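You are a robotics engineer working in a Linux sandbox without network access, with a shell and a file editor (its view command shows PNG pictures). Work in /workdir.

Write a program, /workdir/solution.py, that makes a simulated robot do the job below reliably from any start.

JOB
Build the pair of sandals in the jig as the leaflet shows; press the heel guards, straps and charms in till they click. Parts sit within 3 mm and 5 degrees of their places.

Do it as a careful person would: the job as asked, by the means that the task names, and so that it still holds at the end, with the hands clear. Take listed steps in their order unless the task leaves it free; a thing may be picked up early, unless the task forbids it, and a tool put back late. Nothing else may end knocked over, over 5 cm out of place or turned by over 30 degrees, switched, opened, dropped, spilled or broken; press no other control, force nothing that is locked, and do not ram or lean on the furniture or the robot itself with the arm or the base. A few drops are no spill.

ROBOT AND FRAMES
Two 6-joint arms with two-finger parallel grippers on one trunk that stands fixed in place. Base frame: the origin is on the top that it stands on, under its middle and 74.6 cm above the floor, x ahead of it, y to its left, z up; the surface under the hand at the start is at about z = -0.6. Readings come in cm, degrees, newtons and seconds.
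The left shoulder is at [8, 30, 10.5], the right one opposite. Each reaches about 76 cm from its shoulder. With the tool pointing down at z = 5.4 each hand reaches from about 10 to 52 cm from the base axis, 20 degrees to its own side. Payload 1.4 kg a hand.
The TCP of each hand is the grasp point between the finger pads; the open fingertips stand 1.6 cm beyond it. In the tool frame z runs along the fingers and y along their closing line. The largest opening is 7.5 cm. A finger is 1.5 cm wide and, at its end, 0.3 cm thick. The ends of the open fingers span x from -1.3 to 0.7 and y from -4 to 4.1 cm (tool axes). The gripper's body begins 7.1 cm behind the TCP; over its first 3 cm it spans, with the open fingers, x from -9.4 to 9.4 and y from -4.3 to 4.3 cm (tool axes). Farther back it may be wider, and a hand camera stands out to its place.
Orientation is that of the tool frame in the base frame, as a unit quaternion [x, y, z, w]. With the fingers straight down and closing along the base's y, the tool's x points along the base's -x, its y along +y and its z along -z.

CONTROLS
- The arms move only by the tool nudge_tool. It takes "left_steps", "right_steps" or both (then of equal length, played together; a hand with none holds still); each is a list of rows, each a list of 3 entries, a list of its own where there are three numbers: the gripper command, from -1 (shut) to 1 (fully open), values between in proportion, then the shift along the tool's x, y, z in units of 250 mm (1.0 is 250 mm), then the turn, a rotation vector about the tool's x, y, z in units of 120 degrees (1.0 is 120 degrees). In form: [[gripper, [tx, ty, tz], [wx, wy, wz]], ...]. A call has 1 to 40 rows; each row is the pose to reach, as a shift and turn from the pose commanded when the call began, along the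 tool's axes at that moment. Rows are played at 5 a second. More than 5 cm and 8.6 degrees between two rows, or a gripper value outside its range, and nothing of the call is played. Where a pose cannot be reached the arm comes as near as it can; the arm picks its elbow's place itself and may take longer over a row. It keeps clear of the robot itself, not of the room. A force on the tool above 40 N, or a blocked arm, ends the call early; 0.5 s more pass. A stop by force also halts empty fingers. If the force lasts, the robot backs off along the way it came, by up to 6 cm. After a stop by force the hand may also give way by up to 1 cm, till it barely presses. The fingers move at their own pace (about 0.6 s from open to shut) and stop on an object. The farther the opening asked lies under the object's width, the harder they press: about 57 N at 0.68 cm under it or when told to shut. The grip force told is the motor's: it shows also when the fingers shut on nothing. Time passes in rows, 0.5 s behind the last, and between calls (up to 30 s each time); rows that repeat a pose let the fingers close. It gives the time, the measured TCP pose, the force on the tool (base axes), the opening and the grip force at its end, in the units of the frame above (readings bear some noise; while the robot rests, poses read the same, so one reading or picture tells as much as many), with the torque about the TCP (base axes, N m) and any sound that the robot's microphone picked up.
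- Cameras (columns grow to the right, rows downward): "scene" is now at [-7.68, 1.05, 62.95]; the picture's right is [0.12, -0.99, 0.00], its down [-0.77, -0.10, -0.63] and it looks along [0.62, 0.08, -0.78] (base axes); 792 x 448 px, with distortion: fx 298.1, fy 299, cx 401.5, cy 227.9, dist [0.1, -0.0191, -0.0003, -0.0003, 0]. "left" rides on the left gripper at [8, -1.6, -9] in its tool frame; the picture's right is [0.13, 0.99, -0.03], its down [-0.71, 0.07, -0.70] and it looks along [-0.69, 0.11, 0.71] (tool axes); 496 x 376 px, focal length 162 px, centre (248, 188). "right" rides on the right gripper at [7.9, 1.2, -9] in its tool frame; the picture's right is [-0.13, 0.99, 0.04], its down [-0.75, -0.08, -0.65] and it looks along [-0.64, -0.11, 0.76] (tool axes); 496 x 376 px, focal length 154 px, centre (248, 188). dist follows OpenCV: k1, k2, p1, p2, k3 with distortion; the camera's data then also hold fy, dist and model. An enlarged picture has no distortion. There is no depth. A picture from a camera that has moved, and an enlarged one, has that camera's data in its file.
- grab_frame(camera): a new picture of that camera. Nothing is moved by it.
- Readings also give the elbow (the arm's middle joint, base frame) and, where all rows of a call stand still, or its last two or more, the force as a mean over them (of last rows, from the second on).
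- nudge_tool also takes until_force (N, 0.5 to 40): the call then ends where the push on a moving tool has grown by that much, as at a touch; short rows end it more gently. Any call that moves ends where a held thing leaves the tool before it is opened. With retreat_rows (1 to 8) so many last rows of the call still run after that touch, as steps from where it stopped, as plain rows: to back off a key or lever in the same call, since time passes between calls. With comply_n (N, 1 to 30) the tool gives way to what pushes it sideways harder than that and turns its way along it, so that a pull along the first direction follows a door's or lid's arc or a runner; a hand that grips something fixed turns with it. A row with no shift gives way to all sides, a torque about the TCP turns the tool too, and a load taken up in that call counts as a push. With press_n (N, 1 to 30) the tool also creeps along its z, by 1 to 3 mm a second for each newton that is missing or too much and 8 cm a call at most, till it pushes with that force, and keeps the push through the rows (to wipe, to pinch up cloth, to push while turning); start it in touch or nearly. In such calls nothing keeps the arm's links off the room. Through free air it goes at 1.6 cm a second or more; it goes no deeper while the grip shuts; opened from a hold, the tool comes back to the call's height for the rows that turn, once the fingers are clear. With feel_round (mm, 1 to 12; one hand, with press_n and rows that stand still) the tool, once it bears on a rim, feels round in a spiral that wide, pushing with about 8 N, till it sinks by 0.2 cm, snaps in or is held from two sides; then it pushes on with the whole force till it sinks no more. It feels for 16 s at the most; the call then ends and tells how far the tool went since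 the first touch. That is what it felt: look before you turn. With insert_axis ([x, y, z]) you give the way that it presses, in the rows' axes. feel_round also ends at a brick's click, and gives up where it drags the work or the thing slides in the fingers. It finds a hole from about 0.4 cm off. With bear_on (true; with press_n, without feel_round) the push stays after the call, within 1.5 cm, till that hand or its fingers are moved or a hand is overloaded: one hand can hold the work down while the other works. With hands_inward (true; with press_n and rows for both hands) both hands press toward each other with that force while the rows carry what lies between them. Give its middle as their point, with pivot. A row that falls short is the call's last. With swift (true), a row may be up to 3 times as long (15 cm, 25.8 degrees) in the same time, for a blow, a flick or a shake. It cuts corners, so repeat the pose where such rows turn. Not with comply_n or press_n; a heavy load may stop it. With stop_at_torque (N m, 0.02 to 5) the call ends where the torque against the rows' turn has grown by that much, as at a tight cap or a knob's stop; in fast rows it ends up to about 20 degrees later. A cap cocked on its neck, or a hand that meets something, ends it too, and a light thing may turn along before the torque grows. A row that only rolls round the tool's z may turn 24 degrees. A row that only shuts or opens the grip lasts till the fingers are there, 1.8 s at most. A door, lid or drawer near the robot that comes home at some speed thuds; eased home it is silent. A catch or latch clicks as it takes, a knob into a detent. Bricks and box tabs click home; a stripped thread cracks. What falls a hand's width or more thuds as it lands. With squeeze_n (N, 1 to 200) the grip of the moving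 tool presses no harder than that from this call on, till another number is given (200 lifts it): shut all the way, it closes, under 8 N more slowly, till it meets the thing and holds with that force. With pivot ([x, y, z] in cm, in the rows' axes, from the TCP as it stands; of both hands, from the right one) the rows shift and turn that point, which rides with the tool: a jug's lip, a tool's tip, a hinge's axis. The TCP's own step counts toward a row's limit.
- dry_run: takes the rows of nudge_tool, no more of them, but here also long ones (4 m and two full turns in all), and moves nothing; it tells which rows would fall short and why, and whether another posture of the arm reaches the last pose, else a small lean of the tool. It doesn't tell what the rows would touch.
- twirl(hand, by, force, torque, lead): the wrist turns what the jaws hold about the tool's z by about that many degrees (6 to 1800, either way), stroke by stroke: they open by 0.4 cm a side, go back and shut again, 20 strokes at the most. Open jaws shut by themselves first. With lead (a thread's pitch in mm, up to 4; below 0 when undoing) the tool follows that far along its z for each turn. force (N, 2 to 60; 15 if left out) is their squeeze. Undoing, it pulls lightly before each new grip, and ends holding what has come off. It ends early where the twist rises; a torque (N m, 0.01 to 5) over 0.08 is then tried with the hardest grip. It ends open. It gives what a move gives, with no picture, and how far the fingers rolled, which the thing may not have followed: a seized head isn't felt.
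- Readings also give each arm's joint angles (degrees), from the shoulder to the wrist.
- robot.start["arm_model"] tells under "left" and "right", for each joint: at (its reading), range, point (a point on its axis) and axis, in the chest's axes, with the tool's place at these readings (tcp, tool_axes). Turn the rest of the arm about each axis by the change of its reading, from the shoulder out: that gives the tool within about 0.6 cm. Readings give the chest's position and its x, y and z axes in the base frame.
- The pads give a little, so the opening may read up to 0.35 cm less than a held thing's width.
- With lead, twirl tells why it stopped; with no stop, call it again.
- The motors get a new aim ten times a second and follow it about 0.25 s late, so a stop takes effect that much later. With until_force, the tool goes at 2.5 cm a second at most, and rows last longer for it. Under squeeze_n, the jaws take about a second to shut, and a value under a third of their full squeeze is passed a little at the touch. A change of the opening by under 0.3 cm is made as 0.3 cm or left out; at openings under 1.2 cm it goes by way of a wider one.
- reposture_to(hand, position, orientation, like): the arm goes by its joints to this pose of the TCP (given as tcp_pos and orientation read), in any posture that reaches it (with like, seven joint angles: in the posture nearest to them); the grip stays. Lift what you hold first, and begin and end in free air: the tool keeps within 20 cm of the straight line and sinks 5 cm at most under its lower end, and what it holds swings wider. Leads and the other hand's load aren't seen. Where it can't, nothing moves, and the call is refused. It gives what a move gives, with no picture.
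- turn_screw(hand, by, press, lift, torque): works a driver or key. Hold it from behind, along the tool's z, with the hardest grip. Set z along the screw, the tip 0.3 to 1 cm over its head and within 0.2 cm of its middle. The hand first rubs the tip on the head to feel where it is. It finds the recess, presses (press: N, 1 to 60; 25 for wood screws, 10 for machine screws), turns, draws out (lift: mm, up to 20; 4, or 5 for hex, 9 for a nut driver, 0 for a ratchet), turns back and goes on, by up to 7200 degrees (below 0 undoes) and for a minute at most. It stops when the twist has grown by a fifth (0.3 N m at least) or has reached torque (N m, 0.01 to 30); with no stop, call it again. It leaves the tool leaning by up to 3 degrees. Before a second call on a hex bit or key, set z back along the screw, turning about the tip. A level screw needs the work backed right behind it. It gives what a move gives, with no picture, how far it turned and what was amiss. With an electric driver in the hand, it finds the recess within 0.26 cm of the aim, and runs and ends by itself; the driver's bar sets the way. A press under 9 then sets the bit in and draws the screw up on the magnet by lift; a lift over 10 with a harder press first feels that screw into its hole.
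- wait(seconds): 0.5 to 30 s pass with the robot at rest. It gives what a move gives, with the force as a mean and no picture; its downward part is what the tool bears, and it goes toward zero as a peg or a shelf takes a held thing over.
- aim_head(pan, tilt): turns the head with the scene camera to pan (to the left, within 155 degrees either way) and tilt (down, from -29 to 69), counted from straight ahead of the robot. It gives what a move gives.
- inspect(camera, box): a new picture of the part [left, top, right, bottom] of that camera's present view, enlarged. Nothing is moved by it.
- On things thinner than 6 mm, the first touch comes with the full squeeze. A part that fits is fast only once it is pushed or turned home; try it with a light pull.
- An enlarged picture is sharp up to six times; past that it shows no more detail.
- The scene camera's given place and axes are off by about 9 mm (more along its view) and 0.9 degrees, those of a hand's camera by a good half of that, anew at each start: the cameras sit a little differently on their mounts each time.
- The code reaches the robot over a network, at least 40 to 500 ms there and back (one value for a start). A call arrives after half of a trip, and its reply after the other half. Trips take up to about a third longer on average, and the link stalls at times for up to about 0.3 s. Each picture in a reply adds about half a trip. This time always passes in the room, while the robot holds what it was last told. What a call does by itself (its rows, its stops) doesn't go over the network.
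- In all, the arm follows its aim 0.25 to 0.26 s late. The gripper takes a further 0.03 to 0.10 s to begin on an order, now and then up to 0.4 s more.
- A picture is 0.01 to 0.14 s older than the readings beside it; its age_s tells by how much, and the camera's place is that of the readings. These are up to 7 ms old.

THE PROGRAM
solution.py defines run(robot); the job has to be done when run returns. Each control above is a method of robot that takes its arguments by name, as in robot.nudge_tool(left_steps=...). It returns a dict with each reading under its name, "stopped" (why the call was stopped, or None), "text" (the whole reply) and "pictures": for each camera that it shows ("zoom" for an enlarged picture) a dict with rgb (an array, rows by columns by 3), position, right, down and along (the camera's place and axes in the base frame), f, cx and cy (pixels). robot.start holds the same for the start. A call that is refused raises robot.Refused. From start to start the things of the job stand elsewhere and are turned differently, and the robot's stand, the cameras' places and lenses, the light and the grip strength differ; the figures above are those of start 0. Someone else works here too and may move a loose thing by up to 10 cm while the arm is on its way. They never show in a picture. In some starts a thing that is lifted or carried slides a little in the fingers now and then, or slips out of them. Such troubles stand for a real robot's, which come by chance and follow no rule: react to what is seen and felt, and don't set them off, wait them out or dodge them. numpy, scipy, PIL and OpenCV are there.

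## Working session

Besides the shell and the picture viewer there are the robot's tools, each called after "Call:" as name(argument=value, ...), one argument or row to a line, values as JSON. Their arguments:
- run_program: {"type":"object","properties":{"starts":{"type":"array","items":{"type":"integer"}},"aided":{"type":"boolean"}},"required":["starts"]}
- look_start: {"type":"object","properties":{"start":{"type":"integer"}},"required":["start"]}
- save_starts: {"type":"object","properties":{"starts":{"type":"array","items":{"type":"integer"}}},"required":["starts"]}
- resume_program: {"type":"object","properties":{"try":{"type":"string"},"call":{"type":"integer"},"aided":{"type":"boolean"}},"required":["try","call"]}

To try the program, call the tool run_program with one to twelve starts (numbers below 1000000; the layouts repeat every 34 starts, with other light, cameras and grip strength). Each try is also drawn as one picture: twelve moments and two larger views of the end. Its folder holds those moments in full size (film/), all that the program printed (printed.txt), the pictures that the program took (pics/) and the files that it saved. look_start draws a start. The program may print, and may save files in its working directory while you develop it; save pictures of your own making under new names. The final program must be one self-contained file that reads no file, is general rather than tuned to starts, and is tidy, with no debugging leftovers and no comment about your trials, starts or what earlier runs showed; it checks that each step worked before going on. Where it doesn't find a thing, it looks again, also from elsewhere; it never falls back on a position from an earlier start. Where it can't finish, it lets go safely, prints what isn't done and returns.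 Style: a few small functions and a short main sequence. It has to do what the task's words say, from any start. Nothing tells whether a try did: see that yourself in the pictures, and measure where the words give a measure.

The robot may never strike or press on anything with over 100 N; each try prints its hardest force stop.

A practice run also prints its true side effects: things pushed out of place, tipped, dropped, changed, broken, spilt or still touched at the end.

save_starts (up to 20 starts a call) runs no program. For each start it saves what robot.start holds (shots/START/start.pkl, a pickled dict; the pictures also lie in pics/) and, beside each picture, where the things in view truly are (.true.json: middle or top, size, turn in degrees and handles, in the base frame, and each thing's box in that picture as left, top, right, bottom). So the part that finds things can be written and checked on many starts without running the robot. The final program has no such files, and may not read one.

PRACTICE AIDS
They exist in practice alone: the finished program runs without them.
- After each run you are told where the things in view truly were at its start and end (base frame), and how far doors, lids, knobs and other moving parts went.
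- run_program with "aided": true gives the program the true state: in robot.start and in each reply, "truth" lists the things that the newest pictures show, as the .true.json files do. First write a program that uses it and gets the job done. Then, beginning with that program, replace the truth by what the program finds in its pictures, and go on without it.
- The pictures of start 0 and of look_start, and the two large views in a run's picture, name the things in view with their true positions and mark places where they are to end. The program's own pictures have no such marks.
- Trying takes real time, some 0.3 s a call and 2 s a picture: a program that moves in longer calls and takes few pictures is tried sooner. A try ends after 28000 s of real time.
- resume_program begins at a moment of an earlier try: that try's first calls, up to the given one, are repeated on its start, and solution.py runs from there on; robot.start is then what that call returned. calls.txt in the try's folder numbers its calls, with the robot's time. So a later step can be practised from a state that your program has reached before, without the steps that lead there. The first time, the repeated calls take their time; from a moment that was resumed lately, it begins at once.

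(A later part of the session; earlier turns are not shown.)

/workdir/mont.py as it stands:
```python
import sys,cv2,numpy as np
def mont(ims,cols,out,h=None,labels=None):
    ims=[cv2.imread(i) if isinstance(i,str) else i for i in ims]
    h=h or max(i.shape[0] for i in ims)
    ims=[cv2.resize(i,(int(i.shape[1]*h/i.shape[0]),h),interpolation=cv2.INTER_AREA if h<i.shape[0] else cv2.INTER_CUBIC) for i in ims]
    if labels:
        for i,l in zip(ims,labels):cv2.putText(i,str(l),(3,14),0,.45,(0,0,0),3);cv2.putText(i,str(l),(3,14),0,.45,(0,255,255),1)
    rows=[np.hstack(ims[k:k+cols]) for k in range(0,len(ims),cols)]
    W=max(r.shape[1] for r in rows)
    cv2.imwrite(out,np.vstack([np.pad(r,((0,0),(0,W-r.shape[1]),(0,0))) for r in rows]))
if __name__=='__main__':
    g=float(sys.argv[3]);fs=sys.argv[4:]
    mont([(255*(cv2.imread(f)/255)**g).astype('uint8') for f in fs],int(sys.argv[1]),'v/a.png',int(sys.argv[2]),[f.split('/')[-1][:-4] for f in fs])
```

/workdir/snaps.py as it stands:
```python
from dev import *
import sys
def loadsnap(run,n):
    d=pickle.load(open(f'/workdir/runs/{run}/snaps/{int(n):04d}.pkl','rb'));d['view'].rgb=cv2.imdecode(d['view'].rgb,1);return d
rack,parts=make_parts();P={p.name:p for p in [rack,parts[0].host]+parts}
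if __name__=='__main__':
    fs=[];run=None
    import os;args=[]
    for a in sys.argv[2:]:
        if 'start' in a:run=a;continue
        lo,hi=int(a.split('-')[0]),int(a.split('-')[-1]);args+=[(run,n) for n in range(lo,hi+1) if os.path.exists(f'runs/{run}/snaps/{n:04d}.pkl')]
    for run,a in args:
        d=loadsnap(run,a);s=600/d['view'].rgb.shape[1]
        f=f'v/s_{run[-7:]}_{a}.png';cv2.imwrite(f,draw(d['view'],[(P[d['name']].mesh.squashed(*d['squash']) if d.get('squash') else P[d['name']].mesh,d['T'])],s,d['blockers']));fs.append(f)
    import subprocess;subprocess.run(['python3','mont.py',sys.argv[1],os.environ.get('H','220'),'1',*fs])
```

```bash
cd /workdir; W=170 ./L 067_start598 "SLANT\|travelled" | awk '$1>395&&$1<660' | grep -v "look_over" | head -70; cat src/7_*.py | sed -n '1,400p'
```

```text
399 depth .21 .17 [.1 .1 -.21 .37 -.15 .12]
403 refit right sole .74 [-.1 .13 -.14 -.12 -.24 .53]
404 refit right square .76 [-.13 .06 .08 1.47 .34 -.04]
404 misfit right square .14 .13 .05 clicked False
404 == left footbed real 639 cpu 52
406 rec left footbed .76 [-.15 -.01 -.17 1.36 .55 .94] tilt 1.47 low -.29 
406 aside left footbed left 9.12 None [28.77 -14.37] tilt .0 .0 tool 24.0 24.0 pad [.35 1.69] w 4.9 6.0
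409 refit left footbed .89 [.06 -.11 -.17 .18 -.02 -.17]
410 felt inf 
413 gripped left footbed width 4.4 of 4.9 force 6.3 [.1 .08 .21 -.05 .06 -.12]
415 refit left footbed .8 [.06 -.02 -.14 .06 .12 .13]
415 put left footbed None .35 lean .0 grasp off [-.09 -.02 .04 .08 .04 -.01]
416 TEXT heard: thud | stopped in row 10 (left hand): the held thing left the tool; the commanded pose is now the measured one
416 STOP stopped in row 10 (left hand): the held thing left the tool; the commanded pose is now the measured one [24.07 23.38 58.88 60.7 -19.49 -45.98] [-7.01 21.69 70.26
418 TROUBLE left footbed stopped in row 10 (left hand): the held thing left the tool; the commanded pose is now the measured one
422 rec right footbed .69 [-.18 .14 -.28 .95 1.47 .56] tilt .77 low -.21 
426 rec right footbed .58 [.13 -.07 -.25 .43 -.5 .68] tilt .67 low -.32 
429 rec right footbed .72 [.07 -.01 -.04 .25 -.3 -.16] tilt .39 low -.09 
570 TROUBLE left footbed the left footbed is not in sight
615 rec right footbed .7 [.15 -.04 .08 -.59 -4.11 .37] tilt .24 low -.02 
618 rec left footbed .59 [. -.06 .06 .64 -1.39 -3.12] tilt 1.53 low -.14 
620 rec right footbed .71 [-.04 .06 -.02 .17 -.22 3.21] tilt .28 low -.05 
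623 rec right footbed .6 [-.11 -.03 -.2 .5 -.51 .28] tilt .71 low -.28 
627 rec right footbed .68 [-.07 -.02 -.12 .39 .29 .06] tilt .49 low -.16 
627 TROUBLE left footbed the left footbed is not where it was seen
634 rec right footbed .68 [-.03 .26 -.08 -1.27 .5 .35] tilt 1.7 low -.37 
638 rec right footbed .6 [.04 .15 -.09 .5 -.27 -1.31] tilt .57 low -.15 
641 rec right footbed .58 [.04 -.2 -.17 .56 -.48 .06] tilt .74 low -.26 
641 TROUBLE left footbed the left footbed is not where it was seen


# ------------------------------------------------------------------ getting to know the work place

def pocket_white(view, jig=np.eye(4)):
    """The colour of the pockets' light grey floors."""
    spots = ring([(x * side, y) for side in (-1, 1) for x in (4, 5, 6) for y in range(-5, 6)], POCKET_FLOOR)
    pixels = view.project(move(jig, spots))
    x, y = pixels[view.shows(pixels)].round().astype(int).T
    colours = view.rgb[y, x].astype(float)
    return np.median(colours[colours.min(1) >= np.median(colours.min(1))], 0)


def sight_jig(view):
    """Where the jig seems to be, for a camera whose pose may be a few centimetres and degrees off."""
    chart = Chart((-18, -18), (18, 18), .25)
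    fits = match_outlines(view, chart, .7, [PLATE, *POCKETS], np.arange(-12, 13, 2))
    guess = peaks(chart, .7 - JIG_TOP, *fits, 1, 1)[0][1]
    best = guess, 0
    for shake in range(12):
        start = nudged(guess, RANDOM.normal(0, (.4, .4, .8, 3, 3, 1)) * (shake > 0))
        best = max(best, fit(JIG, guess, [view], (5, 5, 5, 9, 9, 9), scales=(6, 4, 3, 2, 1, 1), start=start),
                   key=lambda f: f[1])
        if best[1] > .65:
            break
    return best


def calibrate(arm, room):
    """Shows the jig to the hand's camera from all round, and fits the arm's errors to that."""
    middle, visited, whites = np.array([0, 0, JIG_TOP]), [], []
    spots = [middle + (x, y, 0) for x, y in ((0, 0), (-4, -4), (4, -4), (4, 4), (-4, 4))]
    for _ in range(18):
        q, cost = (np.concatenate(column) for column in zip(*(viewpoints(arm, spot, 30, room) for spot in spots)))
        novelty = np.min([norm((q - v) * (2, 1, 1, 1, 1, .5), axis=1) for v in visited], 0) if visited else 0
        visited.append(q[np.argmax(novelty - 8 * cost)])
        try:
            travel(arm, visited[-1], room)
        except Trouble:
            continue
        view = arm.view(middle, 26)
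        T, score = fit(JIG, np.eye(4), [view], (1, 1, 1, 3, 3, 3), scales=(4, 3, 2, 1, 1))
        if score < .65:
            T, score = sight_jig(view)
        log('jig', arm.side, score, gap(np.eye(4), T))  # DEV
        if score > .55:
            arm.sightings.append((arm.read, arm.command - arm.read, inv(view.T) @ T))
            arm.calibrate()
            whites.append(pocket_white(view, T))
            arm.white = np.median(whites, 0)
        if len(arm.sightings) >= 10:
            log('calibrated', arm.side, arm.calibrate().std(0), arm.white)  # DEV
            return
    raise Trouble('the %s camera does not make out the jig' % arm.side)


def scene_tiles(robot, whole):
    """Enlarged pictures that together cover the table within the arms' reach."""
    pixels = whole.project(Chart((-12, -76), (76, 76), 2).points().reshape(-1, 3))
    pixels = pixels[whole.shows(pixels)]
    width, height = whole.size // 4
    for top in np.arange(pixels[:, 1].min(), pixels[:, 1].max(), height - 8).clip(0, whole.size[1] - height):
        row = pixels[abs(pixels[:, 1] - top - height / 2) < height / 2, 0]
        for left in np.linspace(row.min(), row.max() - width, int(np.ceil((np.ptp(row) - 10) / (width - 10)))).clip(0):
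            reply = robot.inspect(camera='scene', box=[int(left), int(top), int(left + width), int(top + height)])
            yield reply['pictures']['zoom']


def scene_view(robot):
    picture = robot.grab_frame(camera='scene')['pictures']['scene']
    return View(picture, camera_pose(picture))


def find_stand(robot):
    """The robot's pose in the jig's frame, roughly."""
    for pan in (0, 20, -20):
        robot.aim_head(pan=pan, tilt=60)
        T, score = find_jig(scene_view(robot))
        if score > .45:
            robot.aim_head(pan=float(.5 * np.degrees(np.arctan2(T[1, 3], T[0, 3]))), tilt=60)
            return inv(T)
    raise Trouble('the jig is not in sight')


def overview(robot, stand, earlier=None):
    """A sharp picture of the whole table. Its camera is placed by the jig, or as in an earlier one."""
    picture = stitch(list(scene_tiles(robot, scene_view(robot))))
    if earlier:
        return View(picture, *earlier)
    view = View(picture, stand @ camera_pose(picture))
    T, _ = fit(JIG, np.eye(4), [view.cropped((0, 0, 0), 34)], (1.5, 1.5, 1.5, 1, 1, 3), scales=(5, 3, 2, 1, 1))
    view.T = inv(T) @ view.T
    view.white = pocket_white(view)
    log('overview', _, gap(np.eye(4), T), view.white)  # DEV
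    return view


def robot_silhouette(view, arms):
    """Mask of what the robot itself covers in the view."""
    ball, stand = box((-3.2,) * 3, (3.2,) * 3, 10), arms[0].stand
    pieces = [move(stand, np.vstack([ring(circle(5.5), 0), ring(circle(2.5, 8, (-8, 0)), 35)]))]
    for arm in arms:
        joints = np.vstack([move(arm.base, (0, 0, -7)), bones(arm, arm.q)[[0, 3, 4, 7, 8, 9]]])
        pieces += [np.vstack([a + ball, b + ball]) for a, b in zip(joints, joints[1:])]
        pieces += [move(arm.tool, np.vstack([BODY_CORNERS, finger_points(WIDEST)])),
                   move(arm.base, ring(BASE_PLATE, -10))]
    return np.any([silhouette(view, piece) for piece in pieces], 0)


def feel_height(arm, room):
    """Touches the jig with the shut fingers, to learn how far they stand from the camera."""
    spots = ring([(0, y) for y in range(-8, 9, 2)], JIG_TOP)
    spots = spots[Room.chart.lookup(room.wide, spots) <= JIG_TOP + .01]
    grasps = make_grasps([((0, 0, 0), 0, 0, 0), ((0, 0, 0), 90, 0, 0)], np.arange(-15., 16, 5), [(.07, 0, 0)], (0,))
    costs = workable(arm, lift(.6) @ pose(spots), grasps, np.zeros((len(spots), len(grasps.pose))), room, 1)
    if np.isfinite(costs).any():
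        i, k = np.unravel_index(costs.argmin(), costs.shape)
        T, arm.opening = pose(spots[i]) @ grasps.pose[k], 0
        travel(arm, arm.joints(lift(1.5) @ T), room)
        arm.touch_down(T, JIG_TOP)
        log('touch', arm.side, move(arm.tool, finger_points(0))[:, 2].min() - JIG_TOP, arm.terms[1, :3])  # DEV
        arm.touches.append((arm.read, arm.command - arm.read))
        arm.calibrate()
        arm.rise(2)


def hover(part, T, heights):
    """How far a part at T would float over what lies under it; below 0 if it would be sunk in that."""
    points = move(T, part.mesh.points)
    drops = points[:, 2].min() - Room.chart.lookup(heights, points)
    return drops[abs(drops).argmin()]


class Bench:
    """The two arms, and what is known of the things on the table."""

    def __init__(self, robot):
        self.robot, self.stand, self.active, self.scene_camera = robot, find_stand(robot), None, None
        self.rack, self.parts = make_parts()
        self.jig, self.ground = self.parts[0].host, bare_table(self.stand)
        self.arms = left, right = Arm(robot, 'left', self.stand), Arm(robot, 'right', self.stand)
        left.other, right.other = right, left
        self.clutter = (4.7 + 1.2 * (Room.chart.points()[..., 1] - 15).clip(0, 18)).astype('f')
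        self.unseen = np.ones(PLAN.shape, bool)

    def things(self):
        return [thing for thing in (self.jig, self.rack, *self.parts) if thing.T is not None]

    def loose(self):
        return [part for part in self.parts
                if part.T is not None and not part.placed and all(part is not arm.load for arm in self.arms)]

    def neighbours(self, part, reach):
        distances = {other: part.distance_to([*other.outline, other.middle])
                     for other in self.loose() if other is not part}
        return [other for other in sorted(distances, key=distances.get) if distances[other] < reach]

    def at_rest(self, part, T):
        """The pose, freed of small errors in tilt and height."""
        rests = np.concatenate(part.symmetry[:, :3, :3] @ np.transpose(part.rests), 1).T @ T[:3, :3].T
        middle, level = pose(move(T, part.mesh.middle)), rests[:, 2].min() < -.995
        if level:
            T = middle @ righted(rests[rests[:, 2].argmin()]) @ inv(middle) @ T
        drop = hover(part, T, self.heights(part))
        return lift(-drop * (drop < .62 * level)) @ T

    def confirm(self, part, T):
        """Takes a part's pose from a close look, and clears its place of what was thought to be an unknown thing."""
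        part.T, part.confirmed, part.seen_closely, part.searches, part.hints = T, True, True, [], []
        if not in_its_host(part):
            part.T = self.at_rest(part, T)
        for patch in self.unknown_things():
            self.clutter[patch & Room.chart.lookup(patch, [part.middle[:2], *part.outline]).any()] = 0
        around = norm(Room.chart.points() - part.middle, axis=-1) < part.mesh.size / 2 + 3
        for _ in range(8):
            if Room.chart.lookup(self.clutter, part.outline + .6 * unit(part.outline - part.middle[:2])).any():
                self.clutter[around] = cv2.erode(self.clutter, None)[around]

    def lying_on(self, part):
        return [other for other in self.neighbours(part, 0)
                if other.middle[2] > part.middle[2] + .3 and other.mesh.size < part.mesh.size]

    def in_the_way(self, part):
        """Loose parts on this one or on the jig, or behind the jig where the sandals would bar the way to them."""
        others = sorted((other for other in self.loose() if other is not part), key=lambda other: other.middle[1])
        behind = [other for other in others
                  if abs(other.middle[0]) < 22 and other.middle[1] > (9 if other.kind == 'charm' else 19)]
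        return self.lying_on(part) + [other for other in others if self.jig.distance_to([other.middle]) < -.3] + behind

    def heights(self, without=None):
        heights = self.ground.copy()
        for thing in self.things()[1:]:
            if thing is not without and all(thing is not arm.load for arm in self.arms):
                stamp(heights, thing.mesh, thing.T)
        return heights

    def room(self, without=None):
        return Room(np.maximum(self.heights(without), self.clutter))

    def blockers(self, arm, thing):
        """Triangles of all that may hide the thing from the hand's camera."""
        on_jig = self.jig.distance_to([thing.middle]) < 0
        near = [other for other in self.things()[on_jig:]
                if other is not thing and min(thing.distance_to(other.outline), other.distance_to(thing.outline)) < 3]
        return np.vstack([move(arm.tool, finger_triangles(arm.width)),
                          *(move(lift(.06) @ other.T, other.mesh.tri) for other in near)])

    def viewpoints(self, point, size, tried=()):
        """Ways to look at a point, unlike those tried, the best first: cost, line of sight, posture and arm."""
        room, options = self.room(), []
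        for arm in self.arms:
            q, cost = viewpoints(arm, point, size, room)
            sight = unit((arm.place(q) @ arm.mount)[:, :3, 3] - point)
            cost += norm(point - arm.base[:3, 3]) / 12 + (arm is not self.active)
            cost += sum(5 * (sight @ way) ** 12 for way in tried)
            options += zip(cost, sight, q, itertools.repeat(arm))
        return sorted(options, key=lambda option: option[0])

    def go(self, arm, q, opening=None):
        """Takes an arm, with what it holds, to a posture, once the other arm is out of its way."""
        room = self.room()
        park(arm.other, room)
        self.active, arm.handled = arm, arm.load
        if arm.load:
            samples = arm.load.mesh.points[::len(arm.load.mesh.points) // 80]
            return travel(arm, q, room, move(inv(arm.grasp), samples))
        low = opening > arm.opening and room.headroom(room.wide, move(arm.tool, finger_points(opening))) < 1
        if low or self_gap(arm, np.array([arm.q, q]), WIDEST).min() < 2:  # open fingers take up more room
            if opening < arm.opening:
                arm.grip(opening)
            travel(arm, q, room)
            return arm.grip(opening)
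        arm.opening = opening
        travel(arm, q, room)

    def raise_arms(self, *posture):
        """Parks both arms, first the one that has been at work. An arm that is stopped tries again."""
        for arm in sorted(self.arms, key=lambda arm: arm is not self.active) * 2:
            with contextlib.suppress(Trouble):
                park(arm, self.room(), *posture)

    def survey(self, bow):
        """Looks over the table for all that has no known place. What the arms hide depends on how far they bow."""
        self.raise_arms(0, bow)
        view = overview(self.robot, self.stand, self.scene_camera)
        self.scene_camera = view.T, view.white
        wanted = [thing for thing in (self.rack, *self.parts) if thing.T is None]
        clutter, unseen = find_parts(view, wanted, self.things(), self.ground, robot_silhouette(view, self.arms))
        clutter = np.where(self.unseen, clutter,
                           (clutter | unseen) & (Room.chart.lookup(self.clutter, PLAN.points()) > 0))
        self.unseen &= unseen
        self.clutter = clutter_heights(clutter, self.unseen)
        snap_plan(self, view)  # DEV
        self.raise_arms()

    def look_over(self, point):
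        """Looks round a point on the table with a hand's camera, for all that has no known place."""
        for _, _, q, arm in self.viewpoints(point, 30)[:1]:
            self.go(arm, q, WIDEST)
            view = arm.view(point, 26)
            fingers = [move(arm.tool, np.vstack(finger_rings(WIDEST, side))) for side in (-1, 1)]
            hand = np.any([silhouette(view, finger) for finger in fingers], 0)
            region = (norm(PLAN.points() - point, axis=-1) < 20) & (Room.chart.lookup(self.clutter, PLAN.points()) < 4)
            wanted = [part for part in self.parts if part.T is None]
            find_parts(view, wanted, self.things(), self.ground, hand, .48, region)
            log(' look_over', point, [p.name for p in self.parts if p.T is None]); snap(view, self.jig, self.jig.T)  # DEV

    def unknown_things(self):
        """Masks of the low things on the table that have not been recognised."""
        labels, count = ndimage.label(self.clutter > 0)
        return [labels == k for k in range(1, count + 1) if self.clutter[labels == k].max() < 4]

    def searches(self, part):
        """Ways to look for a part: where it was last, among unknown things, in hidden places, and everywhere."""
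        first = [np.zeros(3), *move(self.stand, [(16, 40, 0), (16, -40, 0)])]
        rest = [*ring(circle(9, 4), 0),
                *move(self.stand, [(x, y, 0) for x in (18, 36, 54, 0) for y in range(-54, 55, 18)])]
        unknown = [Room.chart.points()[patch].mean(0)
                   for patch in self.unknown_things() if (self.ground[patch] > 0).mean() < .3]
        ways = [(self.look_over, part.last_places[-1:]), (part.follow_hint, [.24] * 3),
                (self.look_over, sorted(unknown, key=norm)[:5] + first),
                (self.survey, (-30, 20)), (part.follow_hint, [.24] * 4), (self.look_over, rest),
                (part.follow_hint, [.24] * 4)]
        return [(search, where) for search, wheres in ways for where in wheres]

    def find(self, part):
        """Goes on with the search for a part till there is something that may be it."""
        part.searches = part.searches or self.searches(part)
        while part.searches:
            search, where = part.searches.pop(0)
            with contextlib.suppress(Trouble):
                search(where)
            if part.T is not None:
                return
        part.wrong_places = []
        raise Trouble('the %s is not in sight' % part.name)

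    def prepare(self):
        self.survey(-30)
        for arm in self.arms:
            self.raise_arms()
            calibrate(arm, self.room())
            with contextlib.suppress(Trouble):
                feel_height(arm, self.room())
            self.active, arm.stand = arm, arm.base @ inv(arm.mounting)
        self.stand = (self.arms[0].stand + self.arms[1].stand) / 2
        self.ground = bare_table(self.stand)
        self.survey(20)
```

View /workdir/runs/067_start598/film.png

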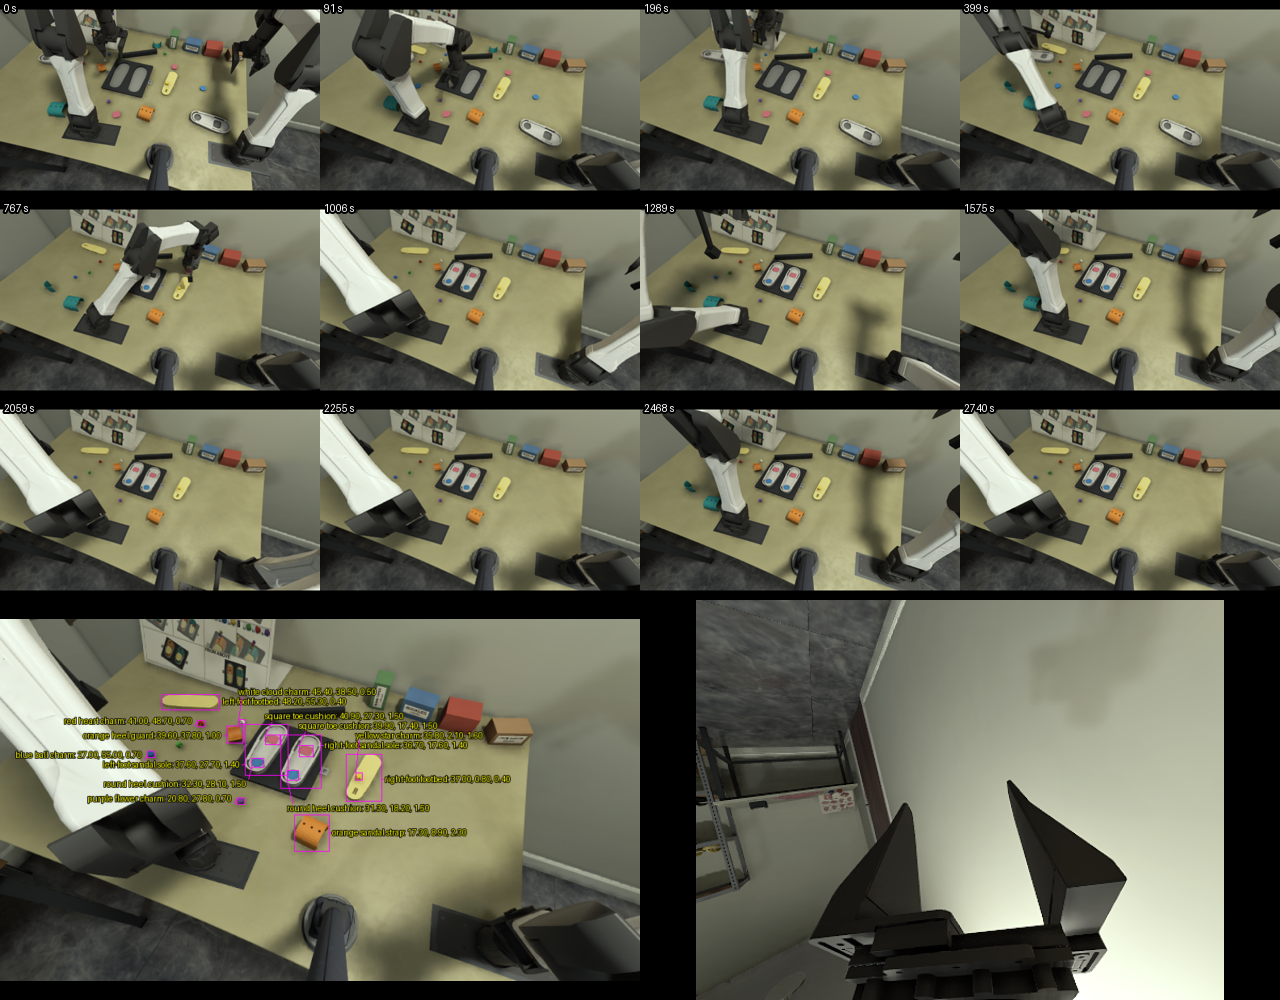

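```bash
cd /workdir; cat src/2_*.py
```

```text
# ------------------------------------------------------------------ the jig and the parts (right foot)

JIG_TOP, POCKET_FLOOR, SOLE_HEIGHT = .98, .37, 2.09
POCKET = smooth(np.array([
    (-.2, -8.65), (1.45, -8.4), (2.75, -7.12), (3.12, -5.05), (3.35, -2.03), (3.58, .98), (3.6, 4.01), (3.01, 6.46),
    (1.53, 8.13), (-.4, 8.58), (-2.18, 7.96), (-3.24, 6.32), (-3.55, 3.97), (-3.48, 1.01), (-3.26, -1.99),
    (-3.06, -5), (-2.75, -6.99), (-1.76, -8.24)]), 54)
SOLE, HEEL, ROUND_AT, SQUARE_AT = grow(POCKET, -.11), (0, -5.65), (0, -5.42), (0, 3.18)
RECESS_DEPTH, WELL_DEPTH = .5, 1.29
TOE = np.array([(2.53, 6.1), (2.13, 6.81), (1.53, 7.43), (.815, 7.84), (-.1, 8.02), (-1.05, 7.9), (-1.88, 7.48),
                (-2.53, 6.63)])
STRAP_SLOT = np.array([(2.53, 1.33), (2.93, 1.33), (2.93, 5.43), (2.53, 5.43)])
GUARD_SLOT = np.vstack([arc(2.52, 186.7, 353.3, 11, HEEL), arc(2.15, 352.2, 187.8, 11, HEEL)])
FLANK = np.vstack([GUARD_SLOT[11], (2.53, -1.45), STRAP_SLOT])
RECESS = np.vstack([FLANK, TOE, mirror(FLANK), GUARD_SLOT[:11]])
BED = grow(np.vstack([FLANK[1], TOE, FLANK[1] * (-1, 1), GUARD_SLOT[:10:-1]]), -.075)
LETTERS = {'left': [(-.36, -6.15), (.4, -6.15), (.4, -5.86), (0, -5.86), (0, -4.22), (-.36, -4.22)],
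           'right': [(-.45, -6.15), (-.1, -6.15), (-.1, -5.3), (.1, -5.3), (.1, -6.15), (.47, -6.15), (.47, -4.4),
                     (.3, -4.22), (-.45, -4.22)]}
PLATE, BOLTS = rounded(21, 21, .5), np.array([(-11.65, 0, 0), (11.65, 0, 0)])
POCKETS = POCKET + (5, 0), mirror(POCKET + (5, 0))
JIG = Mesh([prism(PLATE, POCKET_FLOOR, JIG_TOP), prism(PLATE, 0, POCKET_FLOOR - .001),
            *(cavity(o, POCKET_FLOOR, JIG_TOP) for o in POCKETS)], .5,
           lambda p: abs(p[:, 2] - POCKET_FLOOR + .001) > 1e-4)
BED_HEIGHT, CUSHION_HEIGHT, GUARD_HEIGHT, STRAP_HEIGHT, RACK_HEIGHT = .85, .7, 3.56, 4.56, 1.29
HEAD, PEG, PEG_WIDTH = .8, .6, .48  # a charm's head is this high, its peg this long and wide
ROUND, SQUARE = circle(1.484, 24), rounded(3.37, 2.97, .78)
RACK_HOLES = [(3.6 * k - 9, 0) for k in range(6)]


def sole_mesh(flip):
    def shown(points):
        on_floor = [cv2.pointPolygonTest(flip(BED).astype('f'), point[:2], True) > -.2 for point in points]
        return (abs(points[:, 2] + WELL_DEPTH + .001) > 1e-4) & (on_floor | (abs(points[:, 2] + RECESS_DEPTH) > 1e-4))
    wells = [cavity(o, -WELL_DEPTH, -RECESS_DEPTH)
             for o in (circle(1.555, 20, ROUND_AT), rounded(3.49, 3.12, .86) + SQUARE_AT)]
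    slots = [cavity(grow(o, -.002), -WELL_DEPTH - .001, -RECESS_DEPTH)
             for o in (STRAP_SLOT, mirror(STRAP_SLOT), GUARD_SLOT)]
    layers = [prism(flip(SOLE), -WELL_DEPTH, 0), prism(flip(SOLE), -SOLE_HEIGHT, -WELL_DEPTH - .001)]
    return Mesh([*layers, cavity(flip(RECESS), -RECESS_DEPTH, 0), *wells, *slots], .25, shown,
                [ring(flip(RECESS), -RECESS_DEPTH)])


def footbed_mesh(flip, letter):
    return Mesh([prism(flip(BED), 0, BED_HEIGHT), cavity(np.array(letter), BED_HEIGHT - .005, BED_HEIGHT)], .25)


def guard_mesh():
    section = np.array([(2.215, GUARD_HEIGHT), (2.485, GUARD_HEIGHT), (2.485, 0), (2.215, 0)])
    return Mesh([loft(*[np.c_[np.outer(section[:, 0], way), section[:, 1]] for way in arc(1, 190.2, 349.8, 13)])], .15)


def strap_mesh():
    ways = np.vstack([(1, 0), arc(1, 0, 90, 7)])
    half = np.vstack([(2.92, 1.24), ways[1:] * (2, 1.96) + (.92, STRAP_HEIGHT - 1.96)])
    outer = np.vstack([half, mirror(half)])
    inner = outer - .36 * np.vstack([ways, mirror(ways)])
    band = loft(*[np.array([(o[0], -2.8, o[1]), (o[0], 2.8, o[1]), (i[0], 2.8, i[1]), (i[0], -2.8, i[1])])
                  for o, i in zip(outer, inner)])
    tabs = [prism(rounded(.33, 3.98, .01, 2) + (x, .4), 0, 1.241) for x in (-2.735, 2.735)]
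    holes = [cavity(circle(.265, 12, (0, y)), STRAP_HEIGHT - .005, STRAP_HEIGHT) for y in (-1.9, 0, 1.9)]
    return Mesh([band, *tabs, *holes], .2, lambda p: abs(p[:, 2] - 1.241) > 1e-4)


def rack_mesh():
    holes = [cavity(circle(.255, 12, at), RACK_HEIGHT - .005, RACK_HEIGHT) for at in RACK_HOLES]
    return Mesh([prism(rounded(21.94, 2.8, .03, 2), 0, RACK_HEIGHT), *holes], .2)


def charm_mesh(outline):
    peg = loft(ring(circle(.138, 12), -PEG), *(ring(circle(PEG_WIDTH / 2, 12), z) for z in (.19 - PEG, .001)))
    mesh = Mesh([prism(outline, 0, HEAD), peg], .08, lambda p: abs(p[:, 2] - .001) > 1e-4)
    mesh.sharp &= ~mesh.convex | (abs(mesh.along[:, 2]) < .9)  # the head's corners are rounded
    return mesh


def both_halves(half):
    """A closed outline from its right half, which runs from the heel end to the toe end."""
    return np.vstack([half, mirror(half[1:-1])])


def five_times(half):
    """A five-fold outline from half a sector, which runs from a notch to the point at the toe end."""
    sector = np.vstack([half, mirror(half[1:-1])])
    return np.vstack([sector @ turn('z', 72 * k)[:2, :2].T for k in range(5)])


CHARMS = {
    'cloud': both_halves(np.array([(0, -.49), (.621, -.49), (.81, -.396), (.896, -.195), (.898, -.02),
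                                   (.697, .195), (.487, .226), (.435, .454), (.221, .616), (0, .659)])),
    'ball': circle(.78, 24),
    'star': five_times(np.array([(.309, .425), (.077, .842), (0, .878)])),
    'diamond': rounded(1.37, 1.37, .195, 3) @ turn('z', 45)[:2, :2],
    'heart': both_halves(np.array([(0, -.773), (.086, -.69), (.742, .021), (.819, .256), (.745, .524), (.52, .7),
                                   (.226, .703), (0, .531)])),
    'flower': five_times(np.array([(.323, .446), (.293, .632), (.169, .764), (0, .815)]))}


def stable_rests(mesh, symmetry):
    """Directions, in a shape's own frame, that may point down while it lies at rest."""
    planes = ConvexHull(mesh.hull).equations
    normals, depths = planes[:, :3], -planes @ (*mesh.centre_of_mass, 1)
    feet = mesh.centre_of_mass + normals * depths[:, None]
    stable = ((feet @ normals.T + planes[:, 3]).max(1) < .02) & (depths < 2.2 * depths.min() + .1)
    rests = []
    for normal in normals[stable][np.argsort(depths[stable])]:
        if all((symmetry[:, :3, :3] @ normal @ rest).max() < .9 for rest in rests):
            rests.append(normal)
    return rests


def steadiness(mesh, rest):
    """By how many degrees a shape can be tipped before it falls off this rest."""
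    points = move(righted(rest), mesh.hull - mesh.centre_of_mass)
    foot = points[points[:, 2] < points[:, 2].min() + .003 * mesh.size]
    return np.degrees(np.arctan2((foot[:, :2] @ circle(1).T).max(0).min(), -foot[0, 2]))


def orientations(rests, symmetry, step):
    """Turns that lay a shape on each of these rests at all headings, leaving out look-alikes."""
    turns = []
    for rest in rests:
        alike = (symmetry[:, :3, :3] @ rest @ rest > .999).sum()
        turns += list(turn('z', np.arange(0, 360 / alike, step)) @ righted(rest))
    return np.array(turns)


def folds(count):
    return turn('z', np.arange(count) * 360 / count)


class Part:
    """A thing on the table. Its place is `seat` in the frame of its `host`, which it enters by `entry` cm."""

    def __init__(self, name, kind, mesh, colour, symmetry=folds(1), host=None, seat=None, entry=0., outlines=None):
        self.name, self.kind, self.mesh, self.colour, self.symmetry = name, kind, mesh, colour, symmetry
        self.host, self.seat, self.entry, self.outlines = host, seat, entry, outlines
        self.rests = stable_rests(mesh, symmetry) if kind in ('guard', 'strap', 'charm') else [np.array([0, 0, -1.])]
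        self.rests += [np.array([0, -1., 0])] * (kind == 'rack')
        self.T, self.presses, self.misses = None, 0, 0
        self.last_places, self.wrong_places, self.hints, self.searches, self.sights = [], [], [], [], []
        self.failed_holds, self.made_way = [], []
        self.placed = self.clicked = self.confirmed = self.seen_closely = self.carried = self.turned_over = False

    @property
    def middle(self):
        return move(self.T, self.mesh.middle)

    @property
    def seats(self):
        """Its place as it may be turned there, all looking alike."""
        return self.host.T @ self.seat @ self.symmetry

    @property
    def outline(self):
        """The ground that it covers."""
        return cv2.convexHull(move(self.T, self.mesh.hull)[:, :2].astype('f'))[:, 0]

    def distance_to(self, points):
        """From the ground that it covers to the nearest of the points; below 0 for one inside."""
        outline = self.outline
        return -max(cv2.pointPolygonTest(outline, (float(p[0]), float(p[1])), True) for p in points)

    def may_be_at(self, point):
        """False where it was looked for in vain, and for a white part at the jig's bolts, which look much like it."""
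        return all(norm((point - at)[:2]) > 1.5
                   for at in self.wrong_places + list(BOLTS) * (self.colour == 'white' and not self.carried))

    def follow_hint(self, least):
        """Supposes that it lies where something looked most like it."""
        score, spot = max((hint for hint in self.hints if self.may_be_at(hint[1])), key=lambda hint: hint[0],
                          default=(0, None))
        if score > least and self.mesh.size < 5:
            self.T = self.poses_at(spot + (0, 0, .6), 360)[0]

    def lose(self):
        (self.last_places if self.confirmed else self.wrong_places).append(self.middle * (1, 1, 0))
        self.last_places = self.last_places or self.wrong_places[:1]
        self.wrong_places = [] if self.confirmed else self.wrong_places
        self.T, self.confirmed, self.seen_closely = None, False, False

    def look_alike(self, T, like):
        """Of the poses that look the same as T, the one that is turned least from `like`."""
        return T @ self.symmetry[norm(angles(inv(like) @ T @ self.symmetry), axis=1).argmin()]

    def poses_at(self, point, step, rests=None):
        """All the ways it may lie with its middle at the point."""
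        return pose(point) @ orientations(rests or self.rests, self.symmetry, step) @ pose(-self.mesh.middle)


def make_parts():
    """The rack, and the parts in the order of the leaflet."""
    jig = Part('jig', 'jig', JIG, 'dark')
    jig.T, jig.placed = np.eye(4), True
    feet = [('left', mirror, -5, 'orange', [('cloud', 'white', 1), ('ball', 'blue', 24), ('star', 'yellow', 5)]),
            ('right', np.array, 5, 'teal', [('diamond', 'green', 4), ('heart', 'red', 1), ('flower', 'purple', 5)])]
    cushions = ('round', ROUND, 'blue', 24, ROUND_AT), ('square', SQUARE, 'pink', 2, SQUARE_AT)
    either_end = np.array([np.eye(4), lift(GUARD_HEIGHT) @ turn('y', 180)])
    either_face = np.array([np.eye(4), lift(CUSHION_HEIGHT) @ turn('y', 180)])
    parts = []
    for foot, flip, x, colour, charms in feet:
        sole = Part(foot + ' sole', 'sole', sole_mesh(flip), 'white', folds(1),
                    jig, pose((x, 0, POCKET_FLOOR + SOLE_HEIGHT)), .6, [flip(SOLE), flip(RECESS)])
        footbed = Part(foot + ' footbed', 'footbed', footbed_mesh(flip, LETTERS[foot]), 'cream', folds(1),
                       sole, lift(-RECESS_DEPTH), RECESS_DEPTH, [flip(BED)])
        guard = Part(colour + ' heel guard', 'guard', guard_mesh(), colour, either_end,
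                     sole, pose((0, -5.63, -1.26)), 1.26)
        strap = Part(colour + ' strap', 'strap', strap_mesh(), colour, folds(1), sole, pose((0, 2.98, -1.24)), 1.24)
        parts += [sole, footbed, guard, strap]
        for name, outline, shade, count, at in cushions:
            mesh, symmetry = Mesh([prism(outline, 0, CUSHION_HEIGHT)], .12), folds(count)[:, None] @ either_face
            parts.append(Part('%s %s cushion' % (foot, name), 'cushion', mesh, shade, symmetry.reshape(-1, 4, 4),
                              sole, pose((*at, .05 - WELL_DEPTH)), .75))
        for y, (name, shade, count) in zip((-1.9, 0, 1.9), charms):
            parts.append(Part('%s %s charm' % (shade, name), 'charm', charm_mesh(CHARMS[name]), shade, folds(count),
                              strap, pose((0, y, STRAP_HEIGHT)), PEG))
    parts.sort(key=lambda part: ('sole', 'cushion', 'footbed', 'guard', 'strap', 'charm').index(part.kind))
    return Part('rack', 'rack', rack_mesh(), 'dark', folds(2)), parts
```

```bash
cd /workdir; export OPENBLAS_NUM_THREADS=1; H=260 python3 snaps.py 5 067_start598 406-430 615-623
```

```text
(no output)
```

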